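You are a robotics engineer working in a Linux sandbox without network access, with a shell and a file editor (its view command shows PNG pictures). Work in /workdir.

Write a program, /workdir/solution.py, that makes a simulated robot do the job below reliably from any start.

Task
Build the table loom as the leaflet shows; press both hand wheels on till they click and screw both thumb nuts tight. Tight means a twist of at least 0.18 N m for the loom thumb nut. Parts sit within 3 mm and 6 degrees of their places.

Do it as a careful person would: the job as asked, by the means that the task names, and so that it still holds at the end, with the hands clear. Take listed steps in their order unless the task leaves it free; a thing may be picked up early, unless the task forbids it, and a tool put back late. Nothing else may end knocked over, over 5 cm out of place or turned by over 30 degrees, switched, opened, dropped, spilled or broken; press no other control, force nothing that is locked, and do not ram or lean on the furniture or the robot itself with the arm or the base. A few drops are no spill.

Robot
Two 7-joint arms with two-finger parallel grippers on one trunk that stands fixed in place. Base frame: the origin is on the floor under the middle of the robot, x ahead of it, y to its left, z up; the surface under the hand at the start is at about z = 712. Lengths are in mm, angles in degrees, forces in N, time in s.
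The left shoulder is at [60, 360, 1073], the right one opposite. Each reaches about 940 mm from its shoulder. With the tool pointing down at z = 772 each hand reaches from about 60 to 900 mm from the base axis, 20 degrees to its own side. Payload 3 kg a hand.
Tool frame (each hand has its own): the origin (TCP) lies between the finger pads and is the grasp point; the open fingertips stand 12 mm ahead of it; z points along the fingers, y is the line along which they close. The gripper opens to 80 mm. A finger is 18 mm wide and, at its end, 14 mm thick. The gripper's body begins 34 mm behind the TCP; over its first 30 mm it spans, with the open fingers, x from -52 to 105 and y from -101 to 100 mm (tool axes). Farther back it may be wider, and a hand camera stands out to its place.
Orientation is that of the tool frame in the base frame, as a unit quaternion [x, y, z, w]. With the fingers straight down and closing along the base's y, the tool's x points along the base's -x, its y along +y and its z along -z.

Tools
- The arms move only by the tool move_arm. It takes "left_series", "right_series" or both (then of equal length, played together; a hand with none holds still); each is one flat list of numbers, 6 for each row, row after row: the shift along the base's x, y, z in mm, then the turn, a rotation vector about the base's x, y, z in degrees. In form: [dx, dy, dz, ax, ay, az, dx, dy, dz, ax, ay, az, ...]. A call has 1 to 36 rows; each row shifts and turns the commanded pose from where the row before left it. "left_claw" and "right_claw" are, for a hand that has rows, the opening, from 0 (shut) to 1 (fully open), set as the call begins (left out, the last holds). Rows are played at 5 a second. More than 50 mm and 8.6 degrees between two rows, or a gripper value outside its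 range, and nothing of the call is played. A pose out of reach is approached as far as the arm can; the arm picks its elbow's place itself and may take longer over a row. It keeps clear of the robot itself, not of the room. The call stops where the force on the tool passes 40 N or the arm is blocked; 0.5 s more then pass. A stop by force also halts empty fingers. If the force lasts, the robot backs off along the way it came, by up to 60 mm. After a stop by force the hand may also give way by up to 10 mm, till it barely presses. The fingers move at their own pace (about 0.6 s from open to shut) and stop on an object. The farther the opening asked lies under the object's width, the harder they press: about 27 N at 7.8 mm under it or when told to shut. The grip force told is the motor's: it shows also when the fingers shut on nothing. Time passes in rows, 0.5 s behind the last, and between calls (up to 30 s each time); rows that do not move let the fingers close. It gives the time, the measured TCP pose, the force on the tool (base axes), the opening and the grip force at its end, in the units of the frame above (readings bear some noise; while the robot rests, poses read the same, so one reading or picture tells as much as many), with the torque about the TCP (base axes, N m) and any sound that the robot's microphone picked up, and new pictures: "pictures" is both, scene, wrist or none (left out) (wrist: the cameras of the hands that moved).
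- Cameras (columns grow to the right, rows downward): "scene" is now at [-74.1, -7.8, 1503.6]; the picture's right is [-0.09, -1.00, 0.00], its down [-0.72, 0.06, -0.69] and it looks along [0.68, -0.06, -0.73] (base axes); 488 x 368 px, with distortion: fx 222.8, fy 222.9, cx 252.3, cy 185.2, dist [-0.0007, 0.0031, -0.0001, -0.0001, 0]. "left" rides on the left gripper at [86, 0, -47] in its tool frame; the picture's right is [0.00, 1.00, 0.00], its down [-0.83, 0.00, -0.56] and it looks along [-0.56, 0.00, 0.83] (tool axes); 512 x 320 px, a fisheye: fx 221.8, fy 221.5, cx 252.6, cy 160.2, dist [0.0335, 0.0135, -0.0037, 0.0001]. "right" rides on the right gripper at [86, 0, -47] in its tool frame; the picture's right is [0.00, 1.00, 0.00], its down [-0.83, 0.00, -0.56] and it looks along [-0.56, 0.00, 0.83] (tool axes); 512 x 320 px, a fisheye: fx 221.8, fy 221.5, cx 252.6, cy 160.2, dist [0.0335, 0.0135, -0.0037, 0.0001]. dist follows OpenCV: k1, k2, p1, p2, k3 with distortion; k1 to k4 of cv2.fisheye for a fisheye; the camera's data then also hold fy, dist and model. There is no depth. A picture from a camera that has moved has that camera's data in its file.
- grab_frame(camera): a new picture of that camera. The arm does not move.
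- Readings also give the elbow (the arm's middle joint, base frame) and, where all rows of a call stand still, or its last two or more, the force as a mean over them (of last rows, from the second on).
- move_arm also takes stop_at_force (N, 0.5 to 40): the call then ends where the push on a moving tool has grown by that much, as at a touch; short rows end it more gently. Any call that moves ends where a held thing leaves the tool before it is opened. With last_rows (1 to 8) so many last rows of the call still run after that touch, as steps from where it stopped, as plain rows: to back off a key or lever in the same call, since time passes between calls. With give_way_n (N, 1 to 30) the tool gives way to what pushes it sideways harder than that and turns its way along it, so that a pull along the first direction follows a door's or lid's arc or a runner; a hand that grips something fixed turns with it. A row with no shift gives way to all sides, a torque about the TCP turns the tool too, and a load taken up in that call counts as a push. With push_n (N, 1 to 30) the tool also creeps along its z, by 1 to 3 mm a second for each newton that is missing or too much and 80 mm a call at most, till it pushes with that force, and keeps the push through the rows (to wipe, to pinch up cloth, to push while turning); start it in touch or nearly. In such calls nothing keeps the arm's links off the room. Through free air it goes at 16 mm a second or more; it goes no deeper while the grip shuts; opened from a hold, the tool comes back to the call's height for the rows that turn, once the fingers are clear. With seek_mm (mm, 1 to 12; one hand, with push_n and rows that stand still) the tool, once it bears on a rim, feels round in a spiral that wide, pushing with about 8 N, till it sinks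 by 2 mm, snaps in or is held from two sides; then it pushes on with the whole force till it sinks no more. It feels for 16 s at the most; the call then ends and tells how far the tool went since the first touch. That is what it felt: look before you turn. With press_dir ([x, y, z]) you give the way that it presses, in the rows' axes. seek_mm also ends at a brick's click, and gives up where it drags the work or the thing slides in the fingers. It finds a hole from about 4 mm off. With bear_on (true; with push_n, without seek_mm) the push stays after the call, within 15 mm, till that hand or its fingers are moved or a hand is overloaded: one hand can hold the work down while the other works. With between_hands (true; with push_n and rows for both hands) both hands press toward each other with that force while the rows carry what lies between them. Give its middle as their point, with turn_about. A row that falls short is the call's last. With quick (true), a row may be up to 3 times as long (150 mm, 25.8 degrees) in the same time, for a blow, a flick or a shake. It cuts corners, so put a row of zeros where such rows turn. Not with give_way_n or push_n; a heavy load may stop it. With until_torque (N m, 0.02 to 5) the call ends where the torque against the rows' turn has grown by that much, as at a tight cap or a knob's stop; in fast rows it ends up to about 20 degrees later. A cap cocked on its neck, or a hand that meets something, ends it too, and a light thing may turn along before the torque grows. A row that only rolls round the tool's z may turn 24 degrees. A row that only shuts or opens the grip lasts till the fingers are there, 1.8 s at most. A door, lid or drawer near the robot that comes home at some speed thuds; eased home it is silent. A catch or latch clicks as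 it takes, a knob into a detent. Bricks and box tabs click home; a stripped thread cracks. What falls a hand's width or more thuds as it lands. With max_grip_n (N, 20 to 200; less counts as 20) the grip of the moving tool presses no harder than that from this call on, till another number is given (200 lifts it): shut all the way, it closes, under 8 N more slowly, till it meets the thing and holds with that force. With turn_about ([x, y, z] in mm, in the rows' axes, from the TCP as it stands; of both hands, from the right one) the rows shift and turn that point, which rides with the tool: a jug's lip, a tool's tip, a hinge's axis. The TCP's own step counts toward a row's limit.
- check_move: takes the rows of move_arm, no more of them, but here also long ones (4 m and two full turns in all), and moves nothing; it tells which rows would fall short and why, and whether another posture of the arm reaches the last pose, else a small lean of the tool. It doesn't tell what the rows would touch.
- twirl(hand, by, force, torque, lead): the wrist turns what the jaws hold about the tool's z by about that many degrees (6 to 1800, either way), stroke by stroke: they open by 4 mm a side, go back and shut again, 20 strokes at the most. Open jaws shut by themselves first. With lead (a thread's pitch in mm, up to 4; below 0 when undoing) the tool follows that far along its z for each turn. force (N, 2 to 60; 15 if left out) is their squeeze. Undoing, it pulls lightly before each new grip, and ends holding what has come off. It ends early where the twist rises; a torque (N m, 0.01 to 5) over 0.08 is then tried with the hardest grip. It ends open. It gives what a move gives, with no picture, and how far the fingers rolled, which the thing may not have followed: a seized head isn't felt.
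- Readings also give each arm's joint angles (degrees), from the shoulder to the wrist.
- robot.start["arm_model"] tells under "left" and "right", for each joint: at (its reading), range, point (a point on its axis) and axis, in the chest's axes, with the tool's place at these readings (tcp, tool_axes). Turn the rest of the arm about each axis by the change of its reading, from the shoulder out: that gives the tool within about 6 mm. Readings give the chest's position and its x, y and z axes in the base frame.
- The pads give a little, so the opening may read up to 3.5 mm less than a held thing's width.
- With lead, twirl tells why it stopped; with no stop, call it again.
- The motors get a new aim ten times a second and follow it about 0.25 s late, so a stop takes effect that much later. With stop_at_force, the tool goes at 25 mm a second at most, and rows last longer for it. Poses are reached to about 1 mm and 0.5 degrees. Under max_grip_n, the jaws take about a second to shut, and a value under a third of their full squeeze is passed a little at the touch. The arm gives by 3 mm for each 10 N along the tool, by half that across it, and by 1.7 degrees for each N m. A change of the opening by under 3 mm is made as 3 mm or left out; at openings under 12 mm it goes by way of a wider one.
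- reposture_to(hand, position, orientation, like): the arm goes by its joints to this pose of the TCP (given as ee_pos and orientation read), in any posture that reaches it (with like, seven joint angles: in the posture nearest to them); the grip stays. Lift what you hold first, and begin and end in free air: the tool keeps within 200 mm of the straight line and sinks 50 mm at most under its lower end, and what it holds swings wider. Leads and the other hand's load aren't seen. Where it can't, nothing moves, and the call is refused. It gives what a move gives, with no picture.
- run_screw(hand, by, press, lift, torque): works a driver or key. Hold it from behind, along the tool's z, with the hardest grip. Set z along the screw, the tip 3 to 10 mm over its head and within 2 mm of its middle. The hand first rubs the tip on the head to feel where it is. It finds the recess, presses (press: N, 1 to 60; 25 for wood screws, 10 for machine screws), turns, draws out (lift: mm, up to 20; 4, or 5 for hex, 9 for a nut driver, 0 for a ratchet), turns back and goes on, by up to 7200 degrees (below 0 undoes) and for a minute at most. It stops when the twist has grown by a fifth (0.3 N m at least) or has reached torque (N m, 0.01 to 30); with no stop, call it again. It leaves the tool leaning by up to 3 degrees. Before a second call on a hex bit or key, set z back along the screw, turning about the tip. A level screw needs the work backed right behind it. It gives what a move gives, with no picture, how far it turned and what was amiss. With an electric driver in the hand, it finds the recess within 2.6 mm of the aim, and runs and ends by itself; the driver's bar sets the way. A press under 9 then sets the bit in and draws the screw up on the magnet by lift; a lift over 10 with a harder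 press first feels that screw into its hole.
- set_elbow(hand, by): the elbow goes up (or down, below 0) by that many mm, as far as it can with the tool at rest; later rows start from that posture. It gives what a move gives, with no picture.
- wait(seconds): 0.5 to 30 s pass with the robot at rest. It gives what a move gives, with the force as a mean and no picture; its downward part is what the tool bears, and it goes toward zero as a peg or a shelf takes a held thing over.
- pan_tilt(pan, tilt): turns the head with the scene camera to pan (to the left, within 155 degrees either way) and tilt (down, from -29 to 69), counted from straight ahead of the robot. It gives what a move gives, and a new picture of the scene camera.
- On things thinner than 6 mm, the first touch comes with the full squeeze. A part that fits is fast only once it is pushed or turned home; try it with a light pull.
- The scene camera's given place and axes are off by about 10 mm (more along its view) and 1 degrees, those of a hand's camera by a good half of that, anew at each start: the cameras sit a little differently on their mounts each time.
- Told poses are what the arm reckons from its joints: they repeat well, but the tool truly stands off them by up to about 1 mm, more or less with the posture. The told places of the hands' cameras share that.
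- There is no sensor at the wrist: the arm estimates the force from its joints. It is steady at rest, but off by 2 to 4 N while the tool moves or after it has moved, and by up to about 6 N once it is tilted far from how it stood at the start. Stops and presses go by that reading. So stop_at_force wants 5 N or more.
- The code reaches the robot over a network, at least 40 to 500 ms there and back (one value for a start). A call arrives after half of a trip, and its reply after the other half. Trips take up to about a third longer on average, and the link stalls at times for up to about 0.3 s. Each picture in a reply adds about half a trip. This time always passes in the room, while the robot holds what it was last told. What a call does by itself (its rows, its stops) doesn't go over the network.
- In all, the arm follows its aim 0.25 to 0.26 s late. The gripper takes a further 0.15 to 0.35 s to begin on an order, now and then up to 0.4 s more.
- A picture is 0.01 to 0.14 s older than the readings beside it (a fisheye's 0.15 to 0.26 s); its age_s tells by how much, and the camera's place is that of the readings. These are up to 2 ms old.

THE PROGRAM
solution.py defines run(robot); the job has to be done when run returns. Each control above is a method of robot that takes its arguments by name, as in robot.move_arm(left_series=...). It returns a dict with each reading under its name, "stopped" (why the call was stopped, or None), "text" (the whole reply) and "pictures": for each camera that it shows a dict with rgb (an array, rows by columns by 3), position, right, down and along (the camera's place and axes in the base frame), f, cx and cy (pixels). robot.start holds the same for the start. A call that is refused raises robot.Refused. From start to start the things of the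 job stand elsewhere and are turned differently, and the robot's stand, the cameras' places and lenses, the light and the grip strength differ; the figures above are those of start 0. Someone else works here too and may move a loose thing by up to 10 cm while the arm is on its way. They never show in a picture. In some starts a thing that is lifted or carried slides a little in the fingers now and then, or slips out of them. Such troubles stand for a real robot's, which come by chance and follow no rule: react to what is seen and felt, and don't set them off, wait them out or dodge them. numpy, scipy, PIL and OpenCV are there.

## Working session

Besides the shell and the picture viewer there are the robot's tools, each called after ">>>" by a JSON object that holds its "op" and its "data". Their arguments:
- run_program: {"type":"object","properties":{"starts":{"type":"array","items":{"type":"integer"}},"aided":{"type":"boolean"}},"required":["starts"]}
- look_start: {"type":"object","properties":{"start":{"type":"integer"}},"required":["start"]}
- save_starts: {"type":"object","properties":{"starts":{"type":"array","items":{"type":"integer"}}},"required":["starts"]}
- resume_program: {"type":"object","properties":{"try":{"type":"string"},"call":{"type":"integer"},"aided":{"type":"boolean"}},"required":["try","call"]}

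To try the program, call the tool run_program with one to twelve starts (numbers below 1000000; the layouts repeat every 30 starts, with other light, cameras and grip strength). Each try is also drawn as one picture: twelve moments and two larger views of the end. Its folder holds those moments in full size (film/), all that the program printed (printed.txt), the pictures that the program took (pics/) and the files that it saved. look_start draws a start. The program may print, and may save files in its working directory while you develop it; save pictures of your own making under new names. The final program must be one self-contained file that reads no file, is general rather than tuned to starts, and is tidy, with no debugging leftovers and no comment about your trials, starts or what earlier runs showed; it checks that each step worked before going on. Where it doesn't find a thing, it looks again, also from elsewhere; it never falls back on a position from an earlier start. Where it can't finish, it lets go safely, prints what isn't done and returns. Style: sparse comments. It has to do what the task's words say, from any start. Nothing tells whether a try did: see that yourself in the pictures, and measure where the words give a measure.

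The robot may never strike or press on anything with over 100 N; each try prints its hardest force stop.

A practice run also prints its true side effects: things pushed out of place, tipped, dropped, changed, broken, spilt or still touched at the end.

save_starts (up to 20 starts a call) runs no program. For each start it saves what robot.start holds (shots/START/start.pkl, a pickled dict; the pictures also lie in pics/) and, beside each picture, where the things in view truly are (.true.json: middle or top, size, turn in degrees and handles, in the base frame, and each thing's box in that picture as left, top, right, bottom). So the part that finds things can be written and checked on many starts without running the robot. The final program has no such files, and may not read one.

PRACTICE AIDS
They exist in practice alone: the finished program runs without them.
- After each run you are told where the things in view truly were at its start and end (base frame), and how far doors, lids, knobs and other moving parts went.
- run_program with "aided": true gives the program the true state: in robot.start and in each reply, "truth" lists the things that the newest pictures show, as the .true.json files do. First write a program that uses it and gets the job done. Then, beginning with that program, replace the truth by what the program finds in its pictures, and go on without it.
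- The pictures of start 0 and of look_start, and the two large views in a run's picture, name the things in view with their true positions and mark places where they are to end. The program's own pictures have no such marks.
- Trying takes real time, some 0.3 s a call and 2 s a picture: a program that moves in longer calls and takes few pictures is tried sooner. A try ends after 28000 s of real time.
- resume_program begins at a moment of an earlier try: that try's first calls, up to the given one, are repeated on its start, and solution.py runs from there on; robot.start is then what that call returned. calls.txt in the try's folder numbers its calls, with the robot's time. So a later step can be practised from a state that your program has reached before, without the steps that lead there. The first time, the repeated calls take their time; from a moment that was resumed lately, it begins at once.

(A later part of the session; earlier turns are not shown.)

```bash
cd /workdir; ls -la . src dev runs | head -150; wc -l src/*.py dev/*.py
```

```text
.:
total 68
drwxr-xr-x  9 agent agent  4096 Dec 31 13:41 .
drwxr-xr-x 22 root  root   4096 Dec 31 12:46 ..
drwxr-xr-x  2 agent agent  4096 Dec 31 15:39 dev
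drwxr-xr-x  2 agent agent  4096 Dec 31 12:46 pics
drwxr-xr-x 24 agent agent  4096 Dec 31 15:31 runs
drwxr-xr-x 32 agent agent  4096 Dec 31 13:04 shots
-rw-r--r--  1 agent agent 22839 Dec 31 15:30 solution.py
drwxr-xr-x  2 agent agent  4096 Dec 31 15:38 src
drwxr-xr-x  3 agent agent  4096 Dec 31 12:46 start0
-rw-r--r--  1 agent agent   618 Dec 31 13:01 tab.py
drwxr-xr-x  2 agent agent  4096 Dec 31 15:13 tmp
-rw-r--r--  1 agent agent   710 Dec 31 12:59 up.py

dev:
total 136
drwxr-xr-x 2 agent agent 4096 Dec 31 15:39 .
drwxr-xr-x 9 agent agent 4096 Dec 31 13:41 ..
-rw-r--r-- 1 agent agent 1431 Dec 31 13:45 am.py
-rw-r--r-- 1 agent agent 1977 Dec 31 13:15 ba.py
-rw-r--r-- 1 agent agent 1467 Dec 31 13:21 ba2.py
-rw-r--r-- 1 agent agent  293 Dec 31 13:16 cal0.pkl
-rw-r--r-- 1 agent agent 3632 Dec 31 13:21 cal0v.pkl
-rw-r--r-- 1 agent agent 8637 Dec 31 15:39 cal14.pkl
-rw-r--r-- 1 agent agent 2831 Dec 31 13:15 cam.py
-rw-r--r-- 1 agent agent  374 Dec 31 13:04 e1.py
-rw-r--r-- 1 agent agent 2462 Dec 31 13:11 e2.py
-rw-r--r-- 1 agent agent 1718 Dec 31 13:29 e3.py
-rw-r--r-- 1 agent agent 1481 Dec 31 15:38 ld.py
-rw-r--r-- 1 agent agent 1648 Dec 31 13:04 lib0.py
-rw-r--r-- 1 agent agent  271 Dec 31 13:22 m.py
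-rw-r--r-- 1 agent agent 1613 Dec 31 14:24 ov.py
-rw-r--r-- 1 agent agent  311 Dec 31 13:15 t1.py
-rw-r--r-- 1 agent agent 1121 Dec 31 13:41 t2.py
-rw-r--r-- 1 agent agent  370 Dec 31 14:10 t3.py
-rw-r--r-- 1 agent agent  818 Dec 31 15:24 t4.py
-rw-r--r-- 1 agent agent  567 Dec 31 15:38 t5.py
-rw-r--r-- 1 agent agent 3036 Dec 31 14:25 two.py
-rw-r--r-- 1 agent agent 2950 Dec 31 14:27 two2.py
-rw-r--r-- 1 agent agent 1720 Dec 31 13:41 x0.py
-rw-r--r-- 1 agent agent  685 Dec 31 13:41 x1.py
-rw-r--r-- 1 agent agent 1378 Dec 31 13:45 x2.py
-rw-r--r-- 1 agent agent 2524 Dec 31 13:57 x3.py
-rw-r--r-- 1 agent agent 2016 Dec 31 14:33 x4.py
-rw-r--r-- 1 agent agent 1377 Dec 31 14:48 x5.py
-rw-r--r-- 1 agent agent 1118 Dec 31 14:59 x6.py
-rw-r--r-- 1 agent agent  831 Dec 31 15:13 x7.py
-rw-r--r-- 1 agent agent  772 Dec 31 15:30 x8.py

runs:
total 96
drwxr-xr-x 24 agent agent 4096 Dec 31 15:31 .
drwxr-xr-x  9 agent agent 4096 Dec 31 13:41 ..
drwxr-xr-x  4 agent agent 4096 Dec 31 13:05 004_start0
drwxr-xr-x  4 agent agent 4096 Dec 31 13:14 005_start0
drwxr-xr-x  4 agent agent 4096 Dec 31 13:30 006_start0
drwxr-xr-x  4 agent agent 4096 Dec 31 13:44 007_start22
drwxr-xr-x  4 agent agent 4096 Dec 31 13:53 008_start22
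drwxr-xr-x  4 agent agent 4096 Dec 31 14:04 009_start22
drwxr-xr-x  4 agent agent 4096 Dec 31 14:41 010_start22
drwxr-xr-x  4 agent agent 4096 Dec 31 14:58 011_start22
drwxr-xr-x  4 agent agent 4096 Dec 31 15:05 012_start22
drwxr-xr-x  4 agent agent 4096 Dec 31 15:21 013_start22
drwxr-xr-x  4 agent agent 4096 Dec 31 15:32 014_start0
drwxr-xr-x  4 agent agent 4096 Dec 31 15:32 014_start1
drwxr-xr-x  4 agent agent 4096 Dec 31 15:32 014_start13
drwxr-xr-x  4 agent agent 4096 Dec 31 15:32 014_start15
drwxr-xr-x  4 agent agent 4096 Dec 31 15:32 014_start18
drwxr-xr-x  4 agent agent 4096 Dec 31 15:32 014_start2
drwxr-xr-x  4 agent agent 4096 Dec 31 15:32 014_start20
drwxr-xr-x  4 agent agent 4096 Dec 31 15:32 014_start25
drwxr-xr-x  4 agent agent 4096 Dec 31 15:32 014_start3
drwxr-xr-x  4 agent agent 4096 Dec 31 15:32 014_start4
drwxr-xr-x  4 agent agent 4096 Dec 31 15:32 014_start5
drwxr-xr-x  4 agent agent 4096 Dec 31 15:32 014_start9

src:
total 44
drwxr-xr-x 2 agent agent 4096 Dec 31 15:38 .
drwxr-xr-x 9 agent agent 4096 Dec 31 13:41 ..
-rw-r--r-- 1 agent agent 7516 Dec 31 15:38 a_geom.py
-rw-r--r-- 1 agent agent 4017 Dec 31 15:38 b_parts.py
-rw-r--r-- 1 agent agent 6065 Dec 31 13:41 c_arm.py
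-rw-r--r-- 1 agent agent 4002 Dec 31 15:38 d_view.py
-rw-r--r-- 1 agent agent 8482 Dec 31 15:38 e_fit.py
  218 src/a_geom.py
   79 src/b_parts.py
  143 src/c_arm.py
   86 src/d_view.py
  159 src/e_fit.py
    1 dev/am.py
   41 dev/ba.py
   29 dev/ba2.py
   50 dev/cam.py
   11 dev/e1.py
   58 dev/e2.py
   30 dev/e3.py
   23 dev/ld.py
   30 dev/lib0.py
    5 dev/m.py
   28 dev/ov.py
    6 dev/t1.py
    8 dev/t2.py
    8 dev/t3.py
   11 dev/t4.py
   11 dev/t5.py
   47 dev/two.py
   47 dev/two2.py
   25 dev/x0.py
   17 dev/x1.py
   26 dev/x2.py
   37 dev/x3.py
   32 dev/x4.py
   27 dev/x5.py
   21 dev/x6.py
   16 dev/x7.py
   12 dev/x8.py
 1342 total
```

```bash
cd /workdir; cat src/a_geom.py src/b_parts.py
```

```text
"""Builds the table loom. Lengths are in mm, angles in degrees, poses are 4 x 4 matrices."""
import itertools

import cv2
import numpy as np
from scipy.ndimage import gaussian_filter1d
from scipy.optimize import least_squares
from scipy.spatial import ConvexHull
from scipy.spatial.transform import Rotation

X, Y, Z = np.eye(3)


# ---------------------------------------------------------------- geometry

def shift(*v):
    T = np.eye(4)
    T[:3, 3] = v[0] if len(v) == 1 else v
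    return T


def turn(axis, deg=1.0):
    T = np.eye(4)
    T[:3, :3] = Rotation.from_rotvec(np.radians(deg) * np.asarray(axis, float)).as_matrix()
    return T


def inv(T):
    out = np.eye(4)
    out[:3, :3] = T[:3, :3].T
    out[:3, 3] = -T[:3, :3].T @ T[:3, 3]
    return out


def apply(T, points):
    return np.asarray(points, float) @ T[:3, :3].T + T[:3, 3]


def small(v):
    """The pose for a shift and a rotation vector."""
    return shift(v[:3]) @ turn(v[3:6])


def rotvec(R):
    return np.degrees(Rotation.from_matrix(R[:3, :3]).as_rotvec())


def step(A, B):
    """Shift and turn, in base axes, that lead from pose A to pose B."""
    return np.r_[B[:3, 3] - A[:3, 3], rotvec(B[:3, :3] @ A[:3, :3].T)]


def stepped(A, v):
    B = turn(v[3:6]) @ A
    B[:3, 3] = A[:3, 3] + v[:3]
    return B


def norm(v):
    return np.linalg.norm(v, axis=-1)


def unit(v):
    return v / (norm(v)[..., None] + 1e-12)


def angle(a, b):
    return np.degrees(np.arccos(np.clip(unit(a) @ unit(b), -1, 1)))


def heading(v):
    return np.degrees(np.arctan2(v[1], v[0]))


def swing(a, b):
    """The shortest turn that takes direction a to direction b."""
    return turn(unit(np.cross(a, b)), angle(a, b))


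DOWN = turn(Y, 180)


def tool(position, yaw=0.0, lean=0.0):
    """Fingers down, the camera facing `yaw`, then leant so that the fingers point that way."""
    return shift(position) @ turn(Z, yaw) @ turn(Y, -lean) @ DOWN


def span(r):
    return (-r, r) if np.isscalar(r) else r


def box(x, y, z):
    return np.array(list(itertools.product(span(x), span(y), span(z))), float)


def lathe(axis, *rings, at=(0, 0, 0), n=24):
    """A convex body of revolution from (height, radius) pairs."""
    a = (np.arange(n) + 0.5) * 2 * np.pi / n
    points = np.vstack([np.c_[np.full(n, h), r * np.cos(a), r * np.sin(a)] for h, r in rings])
    return np.roll(points, axis, 1) + at


def mirrored(pieces, axis):
    return pieces + [p * np.where(np.arange(3) == axis, -1, 1) for p in pieces]


class Boxes:
    """Oriented boxes, for clearance checks."""

    def __init__(self, centre, axes, half):
        self.centre, self.axes, self.half = centre, axes, half

    @staticmethod
    def around(pieces):
        lo, hi = np.array([p.min(0) for p in pieces]), np.array([p.max(0) for p in pieces])
        return Boxes((lo + hi) / 2, np.tile(np.eye(3), (len(lo), 1, 1)), (hi - lo) / 2)

    @staticmethod
    def join(groups):
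        return Boxes(*(np.concatenate([getattr(g, k) for g in groups]) for k in ("centre", "axes", "half")))

    def at(self, T):
        return Boxes(apply(T, self.centre), T[:3, :3] @ self.axes, self.half)

    def gaps(self, other, limit=30.0):
        """For each box a lower bound of its distance to the other group, below 0 where they overlap."""
        reach_a = (np.abs(self.axes) @ self.half[..., None])[..., 0]
        reach_b = (np.abs(other.axes) @ other.half[..., None])[..., 0]
        apart = np.abs(self.centre[:, None] - other.centre) - reach_a[:, None] - reach_b
        i, j = np.nonzero(apart.max(2) < limit)
        out = np.full(len(self.centre), limit)
        if len(i):
            A, B = self.axes[i].transpose(0, 2, 1), other.axes[j].transpose(0, 2, 1)
            mixed = np.cross(A[:, :, None], B[:, None]).reshape(-1, 9, 3)
            ways = np.concatenate([A, B, np.where(norm(mixed)[..., None] > 1e-3, unit(mixed), A[:, :1])], 1)
            gap = (np.abs(ways @ (self.centre[i] - other.centre[j])[..., None])
                   - np.abs(ways @ self.axes[i]) @ self.half[i][..., None]
                   - np.abs(ways @ other.axes[j]) @ other.half[j][..., None])
            np.minimum.at(out, i, gap[..., 0].max(1))
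        return out


class Shape:
    """A union of convex pieces, with points along its edges for fitting it to pictures."""

    def __init__(self, pieces, pitch=2.0, marks=()):
        self.pieces, self.pitch = pieces, pitch
        self.boxes = Boxes.around(pieces)
        self.corners = np.vstack(pieces)
        self.middle = (self.corners.min(0) + self.corners.max(0)) / 2
        self.radius = norm(self.corners - self.middle).max()
        hulls = [ConvexHull(p) for p in pieces]
        self.planes = [np.unique(h.equations.round(5), axis=0) for h in hulls]
        rows = []
        for k, hull in enumerate(hulls):
            own = []
            for f, g in ((f, g) for f, around in enumerate(hull.neighbors) for g in around if g > f):
                n1, n2 = hull.equations[[f, g], :3]
                if n1 @ n2 < 0.9999:
                    a, b = hull.points[np.intersect1d(hull.simplices[f], hull.simplices[g])]
                    own += self.sample(a, b, n1, n2, pitch)
            p, _, n1, n2 = np.array(own).transpose(1, 0, 2)
            buried = self.contains(p + 0.2 * n1 - 0.1 * n2, k) | self.contains(p + 0.2 * n2 - 0.1 * n1, k)
            rows += list(itertools.compress(own, ~buried))
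        for outline, normal in marks:
            for a, b in zip(outline, np.roll(outline, 1, 0)):
                rows += self.sample(a, b, normal, normal, pitch)
        self.point, self.tangent, self.n1, self.n2 = np.array(rows).transpose(1, 0, 2)
        bend = (self.n1 * self.n2).sum(1)
        self.sharp = (bend < 0.75) | (bend > 0.9999)

    @staticmethod
    def sample(a, b, n1, n2, pitch):
        n = max(1, round(norm(b - a) / pitch))
        return [(a + (b - a) * (i + 0.5) / n, unit(b - a), n1, n2) for i in range(n)]

    def contains(self, points, but=None):
        inside = np.zeros(len(points), bool)
        for k, planes in enumerate(self.planes):
            if k != but:
                inside |= (points @ planes[:, :3].T + planes[:, 3]).max(1) < 0
        return inside

    def hides(self, eye, points, grow=-0.15):
        """Which of the points (in the shape's frame) it hides from the eye."""
        ray = points - eye
        t = np.clip(ray @ (self.middle - eye) / (ray * ray).sum(1), 0, 1)
        near = np.nonzero(norm(eye + ray * t[:, None] - self.middle) < self.radius + max(grow, 0) + 1)[0]
        hidden = np.zeros(len(points), bool)
        for planes in self.planes if len(near) else ():
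            rate = ray[near] @ planes[:, :3].T
            rate[np.abs(rate) < 1e-9] = 1e-9
            t = (grow - planes[:, :3] @ eye - planes[:, 3]) / rate
            enter = np.maximum(np.where(rate < 0, t, 0).max(1), 0)
            hidden[near] |= enter < np.minimum(np.where(rate > 0, t, 1).min(1), 1)
        return hidden


class Thing:
    def __init__(self, kind, pose, shape=None):
        self.kind, self.pose, self.shape = kind, pose, shape or SHAPES[kind]
        self.seat = None

    @property
    def middle(self):
        return apply(self.pose, self.shape.middle)

    @property
    def boxes(self):
        return self.shape.boxes.at(self.pose)

    def at(self, pose):
        return Thing(self.kind, pose, self.shape)

    def hides(self, eye, points, grow):
        back = inv(self.pose)
        return self.shape.hides(apply(back, eye), apply(back, points), grow)


# ---------------------------------------------------------------- the kit
# The kit's frame lies in the middle of the loom base's top, x along the beams, away from their stubs.

MAT_Z, TABLE_Z = -14.0, -20.0
MAT_X, MAT_Y = (-205.0, 105.0), (-380.0, 380.0)


def tooth(x0, x1, z0, z1, lead0=2.0, lead1=2.0):
    outline = [(x0, z0), (x1, z0), (x0, z1 - 1.5 * lead0), (x0 + lead0, z1), (x1, z1 - 1.5 * lead1), (x1 - lead1, z1)]
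    return np.array([(x, y, z) for x, z in outline for y in (-6, 6)], float)


def flat(outline, z):
    return np.array([(x, y, h) for x, y in outline for h in np.atleast_1d(z)], float)


def oblong(x, y, z):
    return box(x, y, (z,))[[0, 1, 3, 2]]


def boat(quarter):
    half = quarter + [(-x, y) for x, y in quarter[::-1] if x]
    return half + [(x, -y) for x, y in half[::-1] if y]


HEDDLE = Shape([box(66.5, 3, (0, 79)), box(52, 4.7, (0, 11)), box(52, 4.7, (68, 79))])
SHAPES = {
    "side": Shape([box(80, 6, (-10, 0)), box(122, 6, (0, 20)), tooth(-12.6, 12.6, 20, 102),
                   lathe(2, (102, 3), (121, 3), (123, 1.5), n=12)]
                  + mirrored([box((19.4, 34), 6, (20, 50)), tooth(19.4, 34, 50, 102, 2, 0), tooth(34, 55.6, 20, 50, 0, 2),
                              box((55.6, 68.4), 6, (20, 36)), tooth(68.4, 93.6, 20, 50),
                              box((93.6, 106.4), 6, (20, 24)), tooth(106.4, 122, 20, 50, 2, 0)], 0)),
    "beam": Shape([lathe(0, (-45, 13), (45, 13)), lathe(0, (-53.5, 12), (53.5, 12)),
                   lathe(0, (-72.5, 6), (68, 6)), lathe(0, (-84.5, 2.5), (-82.5, 4.5), (-72, 4.5))]),
    "rod": Shape([lathe(0, (-53.5, 7), (-52, 8), (52, 8), (53.5, 7)), lathe(0, (-67, 6), (67, 6))]),
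    "blue heddle": HEDDLE,
    "yellow heddle": HEDDLE,
    "key": Shape([box(13, 6.6, (-1, 13)), box(5.9, 5.5, (-13, -1))] + mirrored([box(13, (6.6, 9.2), (-5, 13))], 1), 1.3),
    "wheel": Shape([lathe(0, (-9, 19.6), (9, 19.6), n=32)], 1.5, [(lathe(0, (9, 4.7), n=16), X)]),
    "bar": Shape([box(74, 26, 5)], marks=[(oblong(39, 12, 5), Z)]
                 + [(lathe(2, (5, 3.7), at=(x, 0, 0), n=16), Z) for x in (-60, 60)]),
    "nut": Shape([lathe(2, (-2.5, 12.2), (6.5, 12.2), n=48), lathe(2, (-6.5, 6.5), (-2.5, 6.5))], 1.5,
                 [(lathe(2, (6.5 * s, 3.2), n=16), s * Z) for s in (-1, 1)]),
    "shuttle": Shape([flat(boat([(38, 0), (31, 7), (18, 11)]), (-8.5, 7.7))], 1.5,
                     [(flat(boat([(17, 2.2), (0, 4.8)]), 8.2), Z)]),
}


def posts(places, x, y, height):
    return [box(x, y, (MAT_Z, MAT_Z + height)) + (a, b, 0) for a, b in places]


def nest_posts(xs, ys, apart, x, y, height):
    return posts([(a, b + s * apart) for a in xs for b in ys for s in (-1, 1)], x, y, height)


BASE = Shape([box(75, 125, (MAT_Z, 0))], 3.0, [(oblong((x - 6.4, x + 6.4), 80.4, 0), Z) for x in (-60, 60)])
MAT = Shape([box(MAT_X, MAT_Y, (TABLE_Z, MAT_Z))], 6.0)
HOLDERS = [Shape(pieces, 2.5) for pieces in (
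    nest_posts((-165, -105), (165, 225), 11.4, 5, 5, 12),
    nest_posts((-105, 5), (285, 345), 10.4, 12, 4, 10),
    nest_posts((-11, 61), (170, 225), 9.4, 9, 4, 10),
    nest_posts((-41, 81), (-175, -235), 10.4, 4, 4, 19),
    nest_posts((-41, 81), (-295, -345), 10.4, 4, 4, 14),
    posts([(x, y) for x in (-148, -122) for y in (-175, -235)], 3.5, 12, 10)
    + nest_posts((-135,), (-175, -235), 18.5, 9, 3, 5),
    mirrored(mirrored([box((75.4, 83.4), (108, 133.4), (MAT_Z, -8)), box((58, 75.4), (125.4, 133.4), (MAT_Z, -8))], 0), 1),
)]

FINGER = Shape([box(9, (0, 14), (-6, 12)),
                np.vstack([box(9, (4, 14), (-6,)), box(10.5, (15, 26), (-24,))]), box(10.5, (0, 26), (-40, -24))], 9)

NESTS = ([("side", shift(-50, y, -4)) for y in (345, 285)]
         + [("beam", shift(20, y, -1)) for y in (-175, -235)]
         + [("wheel", shift(-135, y, 6)) for y in (-174.5, -234.5)]
         + [("rod", shift(20, y, -6)) for y in (-295, -345)]
         + [("yellow heddle", shift(25, 170, MAT_Z)), ("blue heddle", shift(25, 225, MAT_Z)),
            ("bar", shift(-172, 30, -1) @ turn(Z, 90))])
```

```bash
cd /workdir; cat src/c_arm.py src/d_view.py src/e_fit.py
```

```text
# ---------------------------------------------------------------- arms

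class Trouble(Exception):
    """A step did not work out."""


class Chain:
    """Kinematics of one arm, for judging which poses it reaches with ease."""

    def __init__(self, model, chest):
        self.at = np.array(model["at"])
        self.low, self.high = np.array(model["range"]).T
        self.point = apply(chest, model["point"])
        self.axis = unit(np.array(model["axis"]) @ chest[:3, :3].T)
        tip = shift(model["tcp"])
        tip[:3, :3] = Rotation.from_matrix(np.array(model["tool_axes"]).T).as_matrix()
        self.tip = chest @ tip
        self.sense = np.sign(self.axis[0, 2])

    def forward(self, q):
        R, p = np.tile(np.eye(3), (len(q), 1, 1)), np.zeros((len(q), 3))
        points, axes = [], []
        for point, axis, a in zip(self.point, self.axis, np.radians(q - self.at).T):
            points.append(R @ point + p)
            axes.append(R @ axis)
            K = np.cross(np.eye(3), axis)
            R = R @ (np.eye(3) + np.sin(a)[:, None, None] * K + (1 - np.cos(a))[:, None, None] * (K @ K))
            p = points[-1] - R @ point
        tcp = R @ self.tip[:3, 3] + p
        points, axes = np.stack(points, 1), np.stack(axes, 1)
        jacobian = np.concatenate([np.cross(axes, tcp[:, None] - points) / 300, axes], 2).transpose(0, 2, 1)
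        return R @ self.tip[:3, :3], tcp, jacobian

    def split(self, T):
        """A tool pose as its lean from the vertical and its yaw within the wrist's travel."""
        lean = swing(-Z, T[:3, 2])
        bearing = heading(T[:3, 3] - self.point[0])
        roll = self.sense * (bearing - heading(-(inv(lean) @ T)[:3, 0]))
        middle = (self.low[6] + self.high[6]) / 2
        roll = (roll - middle + 180) % 360 - 180 + middle
        return rotvec(lean), bearing - self.sense * roll, roll

    def solve(self, poses):
        """Joint angles for each pose, and how many degrees they keep from any limit (below 0: out of reach)."""
        poses = np.array(poses)
        q = np.array([[self.sense * heading(T[:3, 3] - self.point[0]), 30, 0, 105, 0, 45, self.split(T)[2]]
                      for T in poses])
        rest = q.copy()
        for k in range(40):
            R, p, J = self.forward(q)
            miss = np.c_[(poses[:, :3, 3] - p) / 300,
                         Rotation.from_matrix(poses[:, :3, :3] @ R.transpose(0, 2, 1)).as_rotvec()]
            ease = 0.5 * (np.clip(q, self.low + 18, self.high - 18) - q) + (rest - q) * [0, 0, .08, 0, .08, 0, 0]
            ease = np.radians(ease)[..., None] * (k < 32)
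            Jt = J.transpose(0, 2, 1)
            dq = np.degrees(ease + Jt @ np.linalg.solve(J @ Jt + 0.002 * np.eye(6), miss[..., None] - J @ ease))[..., 0]
            q = np.clip(q + dq / np.maximum(1, np.abs(dq).max(1, keepdims=True) / 20), self.low, self.high)
            q[:, 3] = np.maximum(q[:, 3], STRAIGHT_ELBOW)
        room = np.minimum(q - self.low, self.high - q)
        room[:, 3] = np.minimum(room[:, 3], (q[:, 3] - STRAIGHT_ELBOW) / 2)
        return q, np.where(norm(miss) < 0.005, room.min(1), -1.0)


STRAIGHT_ELBOW = 27.0


class Arm:
    def __init__(self, link, name):
        self.link, self.name = link, name
        chest = shift(link.state["chest position"])
        chest[:3, :3] = np.array(link.state["chest axes"]).T
        self.chain = Chain(link.state["arm_model"][name], chest)
        self.aim = self.pose

    def reading(self, key):
        return np.array(self.link.state[f"{self.name}_{key}"], float)

    @property
    def pose(self):
        T = shift(self.reading("ee_pos"))
        T[:3, :3] = Rotation.from_quat(self.reading("orientation")).as_matrix()
        return T

    @property
    def width(self):
        return float(self.reading("width"))

    @property
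    def force(self):
        return self.reading("wrist_force")

    def play(self, poses, opening=None, **options):
        """Leads the aim through the poses; gives why it stopped, if it did."""
        if opening is not None:
            options[f"{self.name}_claw"] = float(np.clip(opening / 80, 0, 1))
        for k in range(0, len(poses), 36):
            leg = poses[k:k + 36]
            rows = [step(a, b) for a, b in zip([self.aim] + leg, leg)]
            options[f"{self.name}_series"] = [round(float(v), 4) for v in np.ravel(rows)]
            reply = self.link.call("move_arm", **options)
            self.aim = leg[-1]
            if reply["stopped"] or "push_n" in options or "give_way_n" in options:
                self.aim = self.pose
                return reply["stopped"]
        return None

    def line(self, A, B, pace=45.0):
        (lean_a, yaw_a, _), (lean_b, yaw_b, _) = self.chain.split(A), self.chain.split(B)
        sweep = norm(lean_b - lean_a) + abs(yaw_b - yaw_a)
        n = max(1, int(np.ceil(max(norm(B[:3, 3] - A[:3, 3]) / pace, sweep / 8.4))))
        return [shift(A[:3, 3] + t * (B - A)[:3, 3]) @ turn(lean_a + t * (lean_b - lean_a))
                @ turn(Z, yaw_a + t * (yaw_b - yaw_a)) @ DOWN for t in np.arange(1, n + 1) / n]

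    def go(self, *goals, pace=45.0, rest=0, **options):
        poses = [T for A, B in zip((self.aim,) + goals, goals) for T in self.line(A, B, pace)]
        return self.play(poses + poses[-1:] * rest, **options)

    def settle(self, goal, within=0.35):
        """Trims the aim until the measured pose is the goal."""
        for _ in range(4):
            miss = step(self.pose, goal)
            if norm(miss[:3]) < within and norm(miss[3:]) < 0.6 * within:
                break
            self.play([stepped(self.aim, 0.8 * miss)])

    def grip(self, opening, **options):
        self.play([self.aim], opening, **options)
        return self.width


class Link:
    """The robot, with its newest readings."""

    def __init__(self, robot):
        self.robot = robot
        self.state = dict(robot.start)

    def call(self, control, **arguments):
        reply = getattr(self.robot, control)(**arguments)
        self.state.update(reply)
        return reply


# ---------------------------------------------------------------- pictures

class View:
    """A picture with its camera. `offset` corrects the camera's told place on its mount."""

    def __init__(self, picture, offset=np.eye(4), fingers=()):
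        self.image = np.array(picture["rgb"], np.uint8)
        self.told = shift(picture["position"])
        self.told[:3, :3] = Rotation.from_matrix(np.array([picture[k] for k in ("right", "down", "along")]).T).as_matrix()
        self.pose = self.told @ offset
        self.focal = np.array([picture["f"], picture.get("fy", picture["f"])])
        self.centre = np.array([picture["cx"], picture["cy"]])
        self.fisheye = np.r_[picture["dist"][::-1], 1] if "fisheye" in str(picture.get("model")) else None
        self.fingers = list(fingers)

    @property
    def eye(self):
        return self.pose[:3, 3]

    def project(self, points):
        q = (points - self.eye) @ self.pose[:3, :3]
        r = np.hypot(q[..., 0], q[..., 1]) + 1e-9
        t = np.arctan2(r, q[..., 2])
        d = np.tan(np.minimum(t, 1.4)) if self.fisheye is None else t * np.polyval(self.fisheye, np.minimum(t * t, 2.5))
        return q[..., :2] * (d / r)[..., None] * self.focal + self.centre

    def rays(self, pixels):
        """Directions, in the camera's frame, of a hand camera's pixels."""
        m = (pixels - self.centre) / self.focal
        t = d = norm(m) + 1e-9
        for _ in range(8):
            t = d / np.polyval(self.fisheye, t * t)
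        return np.concatenate([m * (np.sin(t) / d)[..., None], np.cos(t)[..., None]], -1)

    def frames(self, pixels, rim=3):
        inside = ((pixels > rim) & (pixels < np.array(self.image.shape[1::-1]) - 1 - rim)).all(-1)
        return inside if self.fisheye is None else inside & (norm(pixels - self.centre) < 250 - rim)


def sample(image, pixels, how=cv2.INTER_LINEAR):
    return cv2.remap(image, pixels.astype(np.float32), None, how, borderMode=cv2.BORDER_REPLICATE)


def tints(image):
    """Per pixel the logarithms of green over red, of blue over green and of brightness."""
    r, g, b = np.moveaxis(np.log(cv2.GaussianBlur(image.astype(np.float32), (0, 0), 0.8) + 4), 2, 0)
    return np.dstack([g - r, b - g, (r + g + b) / 3])


def lattice(xs, ys, z):
    return np.stack(np.broadcast_arrays(xs[:, None], ys[None, :], z), -1).astype(float)


def find_mat(views, table_z):
    """The kit's rough frame from the green mat with the brown base on it, and how well that fits (0 to 1)."""
    cell = 6.0
    floor = lattice(np.arange(-200, 1500, cell), np.arange(-1100, 1100, cell), table_z + MAT_Z - TABLE_Z)
    green, brown = np.zeros((2,) + floor.shape[:2], bool)
    for view in views:
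        pixels = view.project(floor)
        u, v, _ = np.moveaxis(sample(tints(view.image), pixels), 2, 0)
        green |= view.frames(pixels) & (u > 0.2) & (u - v > 0.2) & (v > -0.35)
        brown |= view.frames(pixels) & (u < -0.1)
    evidence = np.where(green, 1, -1.0 * brown).astype(np.float32)
    around = np.arange(-480, 481, cell)
    best = []
    for yaw in range(-60, 61, 2):
        x, y, _ = np.moveaxis(apply(turn(Z, -yaw), lattice(around, around, 0)), 2, 0)
        out = np.maximum(np.maximum(MAT_X[0] - x, x - MAT_X[1]), np.abs(y) - MAT_Y[1])
        pattern = np.where((out < 0) & ((np.abs(x) > 75) | (np.abs(y) > 125)), 1, -1.0 * (out < 40)).astype(np.float32)
        score = cv2.matchTemplate(evidence, pattern, cv2.TM_CCORR) / np.abs(pattern).sum()
        i, j = np.array(np.unravel_index(score.argmax(), score.shape)) + len(around) // 2
        best.append((score.max(), yaw, i, j))
    score, yaw, i, j = max(best)
    return shift(floor[i, j] - MAT_Z * Z) @ turn(Z, yaw), score


EYE = np.array([86.0, 0.0, -47.0])
GAZE = 28.0


def facing(target, yaw, tilt, distance):
    """The tool pose whose camera sees the target clear of the fingers, `tilt` off the vertical."""
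    T = tool(target, yaw, tilt - GAZE)
    return T @ shift(-EYE - distance * apply(turn(Y, -GAZE), Z))

# ---------------------------------------------------------------- fitting shapes to pictures

def fingers(pose, width):
    return [Thing("finger", pose @ turn(Z, a) @ shift(0, width / 2, 0), FINGER) for a in (0, 180)]


def likeness(kind, colours):
    r, g, b = np.moveaxis(np.log(colours + 4), -1, 0)
    green = np.clip(np.minimum(g - r - 0.05, 2 * g - r - b) / 0.2, 0, 1)
    return green if kind == "mat" else 1 - green


class Edges:
    """The points on the edges of some things that show in a view."""

    def __init__(self, view, things, others, most=900):
        rows = []
        for k, thing in enumerate(things):
            s = thing.shape
            sight = unit(apply(inv(thing.pose), view.eye) - s.point)
            a, b = (sight * s.n1).sum(1), (sight * s.n2).sum(1)
            i = np.nonzero((a * b < 0) | (s.sharp & (np.minimum(a, b) > 0.12)))[0]
            R = thing.pose[:3, :3].T
            rows.append(np.c_[apply(thing.pose, s.point[i]), s.tangent[i] @ R * s.pitch, (s.n1 + s.n2)[i] @ R,
                              (a * b)[i] < 0, np.full(len(i), k)])
        rows = np.vstack(rows)
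        pixel = view.project(rows[:, :3])
        length = norm(view.project(rows[:, :3] + rows[:, 3:6]) - pixel) * view.frames(pixel)
        spacing = max(2.0, length.sum() / most)
        rows = rows[np.diff(np.cumsum(np.r_[0, length]) // spacing) > 0]
        for group, grow in ((things, -0.15), (others, -0.15), (view.fingers, 1.5)):
            for thing in group:
                rows = rows[~thing.hides(view.eye, rows[:, :3], grow)]
        self.view, self.kinds, self.owner = view, [t.kind for t in things], rows[:, 10].astype(int)
        self.point = rows[:, :3]
        sight = unit(self.point - view.eye)
        out = unit(np.cross(sight, rows[:, 3:6]))
        out *= np.sign((out * rows[:, 6:9]).sum(1))[:, None]
        self.rim = rows[:, 9] > 0
        for k, thing in enumerate(things):
            i = self.rim & (self.owner == k)
            self.rim[i] = ~thing.hides(view.eye, (self.point + out + 2 * thing.shape.radius * sight)[i], 0)
        self.pixel = view.project(self.point)
        slopes = np.stack([view.project(self.point + 0.1 * e) - self.pixel for e in np.eye(3)], 2) * 10
        self.along = unit((slopes @ rows[:, 3:6, None])[..., 0])
        across = self.along[:, ::-1] * (1, -1)
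        self.across = across * np.where((across * (slopes @ out[..., None])[..., 0]).sum(1) < 0, -1, 1)[:, None]
        self.rate = (self.across[:, None] @ slopes)[:, 0]

    def jacobian(self, frame):
        """How far each point goes outward in the picture for a small move in the given frame."""
        rate = self.rate @ frame[:3, :3]
        return np.c_[rate, np.radians(np.cross(apply(inv(frame), self.point), rate))]

    def profiles(self, offsets):
        """At each offset outward of each point: how strong an edge is there, and how much the own colour ends."""
        if not len(self.point):
            return np.zeros((2, 0, len(offsets)))
        pace = offsets[1] - offsets[0]
        pixels = self.pixel[:, None] + offsets[:, None] * self.across[:, None]
        image = self.view.image.astype(np.float32)
        colours = np.mean([sample(image, pixels + t * self.along[:, None], cv2.INTER_CUBIC) for t in (-1.1, 0, 1.1)], 0)
        colours = np.maximum(colours, 0)
        strength = norm(gaussian_filter1d(np.log(colours + 18), 0.7 / pace, axis=1, order=1, mode="nearest")) / pace
        colours = gaussian_filter1d(colours, 0.5 / pace, axis=1)
        own = np.zeros(strength.shape)
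        for k in np.unique(self.owner):
            own[self.owner == k] = likeness(self.kinds[k], colours[self.owner == k])
        ends = -gaussian_filter1d(own, 1.8 / pace, axis=1, order=1, mode="nearest") * 2.5 * 1.8 / pace
        return strength, ends * self.rim[:, None]


DICE = np.random.default_rng(0).standard_normal((1500, 6))
DICE[0] = 0
FAINT = 0.09


def rough_move(edges, frame, spread, tries):
    """The move within the spread that lays the edges best onto the pictures, and its score."""
    J = np.vstack([e.jacobian(frame) for e in edges]) * spread
    reach = int(np.clip(2.5 * np.percentile(norm(J), 90) + 4, 6, 40))
    strength, ends = np.concatenate([e.profiles(np.arange(-reach, reach + 1.0)) for e in edges], 1)
    merit = gaussian_filter1d(strength ** 2 / (strength ** 2 + FAINT ** 2), 0.7, axis=1) * 0.5 + ends
    merit[:, [0, -1]] = 0
    best, rows = np.zeros(6), np.arange(len(J))[:, None]
    for scale, count in ((1.1, tries), (0.45, tries // 3), (0.2, tries // 4), (0.08, tries // 4)):
        moves = best + scale * DICE[:count] * (np.array(spread) > 0)
        score = merit[rows, np.clip(J @ moves.T + reach + 0.5, 0, 2 * reach).astype(int)].mean(0)
        score -= 0.003 * (moves ** 2).sum(1)
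        best = moves[score.argmax()]
    return best * spread, score.max()


class Fit:
    """Moves things as one body, by about `spread` in the axes of `frame`, so that their edges match the views."""

    def __init__(self, views, things, others, frame, spread, tries=400, rounds=(3.0, 2.0, 1.5)):
        spread = np.array(spread, float)
        self.step, self.support, self.count, self.information = np.zeros(6), 0.0, 0, np.zeros((6, 6))
        self.frame, self.score = frame, 0.0
        for reach in (None,) * (tries > 0) + rounds:
            edges = [Edges(view, [t.at(self.move @ t.pose) for t in things], others) for view in views]
            self.count = sum(len(e.point) for e in edges)
            if self.count < 12:
                self.support = self.score = 0.0
                return
            if reach is None:
                self.step, self.score = rough_move(edges, frame, spread, tries)
            else:
                self.refine(edges, spread, reach)

    @property
    def move(self):
        return self.frame @ small(self.step) @ inv(self.frame)

    def refine(self, edges, spread, reach):
        offsets = np.arange(-7, 7.1, 0.5)
        J = np.vstack([e.jacobian(self.frame @ shift(self.step[:3])) for e in edges])
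        strength, ends = np.concatenate([e.profiles(offsets) for e in edges], 1)
        a, b, c = strength[:, :-2], strength[:, 1:-1], strength[:, 2:]
        place = offsets[1:-1] + 0.25 * (c - a) / np.maximum(2 * b - a - c, 1e-9)
        merit = (b > a) * (b >= c) * b ** 2 / (b ** 2 + FAINT ** 2) * np.maximum(0.5 + ends[:, 1:-1], 0.1)
        prior, change = 1 / (spread ** 2 + 1e-8), np.zeros(6)
        for width in np.linspace(reach / 2, reach / 3, 4):
            miss = np.clip(place - (J @ change)[:, None], -9, 9)
            pull = merit * np.exp(-0.5 * (miss / width) ** 2)
            self.information = (J.T * pull.sum(1)) @ J
            change += np.linalg.solve(self.information + np.diag(prior),
                                      J.T @ (pull * miss).sum(1) - prior * (self.step + change))
        self.step = self.step + change
        self.support = float((merit * np.exp(-0.5 * (miss / 0.8) ** 2)).max(1).mean())


def calibrate(views, things, kit):
    """The camera's offset on its mount and the kit's frame, from views of things that lie in that frame."""
    offset = np.eye(4)
    slack = np.diag(np.square([0.5, 0.5, 0.5, 0.1, 0.1, 0.1]))
    for spread, tries in (((11, 11, 8, 0.6, 0.6, 1.2), 1500), ((3, 3, 3, 0.4, 0.4, 0.4), 400), ((2, 2, 2, 1, 1, 1), 0)):
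        seen = []
        for view in views:
            view.pose = view.told @ offset
            fit = Fit([view], [t.at(kit @ t.pose) for t in things], [], shift(view.eye), spread, tries)
            doubt = np.linalg.inv(fit.information + 1e-4 * np.eye(6)) * 4 + slack
            seen.append((view.told, inv(kit) @ inv(fit.move) @ view.pose, np.linalg.cholesky(np.linalg.inv(doubt)).T,
                         fit.support))

        def misses(v):
            return np.concatenate([weight @ step(told @ offset @ small(v[:6]), kit @ small(v[6:]) @ camera)
                                   for told, camera, weight, _ in seen]
                                  + [rotvec(kit @ small(v[6:]))[:2] / 0.1, v / 15])

        found = least_squares(misses, np.zeros(12), loss="soft_l1").x
        found = least_squares(misses, found, loss="cauchy", f_scale=2).x
        global DBG; DBG = (norm(misses(found)[:-14].reshape(-1, 6)), [s[3] for s in seen])
        offset, kit = offset @ small(found[:6]), kit @ small(found[6:])
    for view in views:
        view.pose = view.told @ offset
    return offset, kit, np.median([s[3] for s in seen])
```

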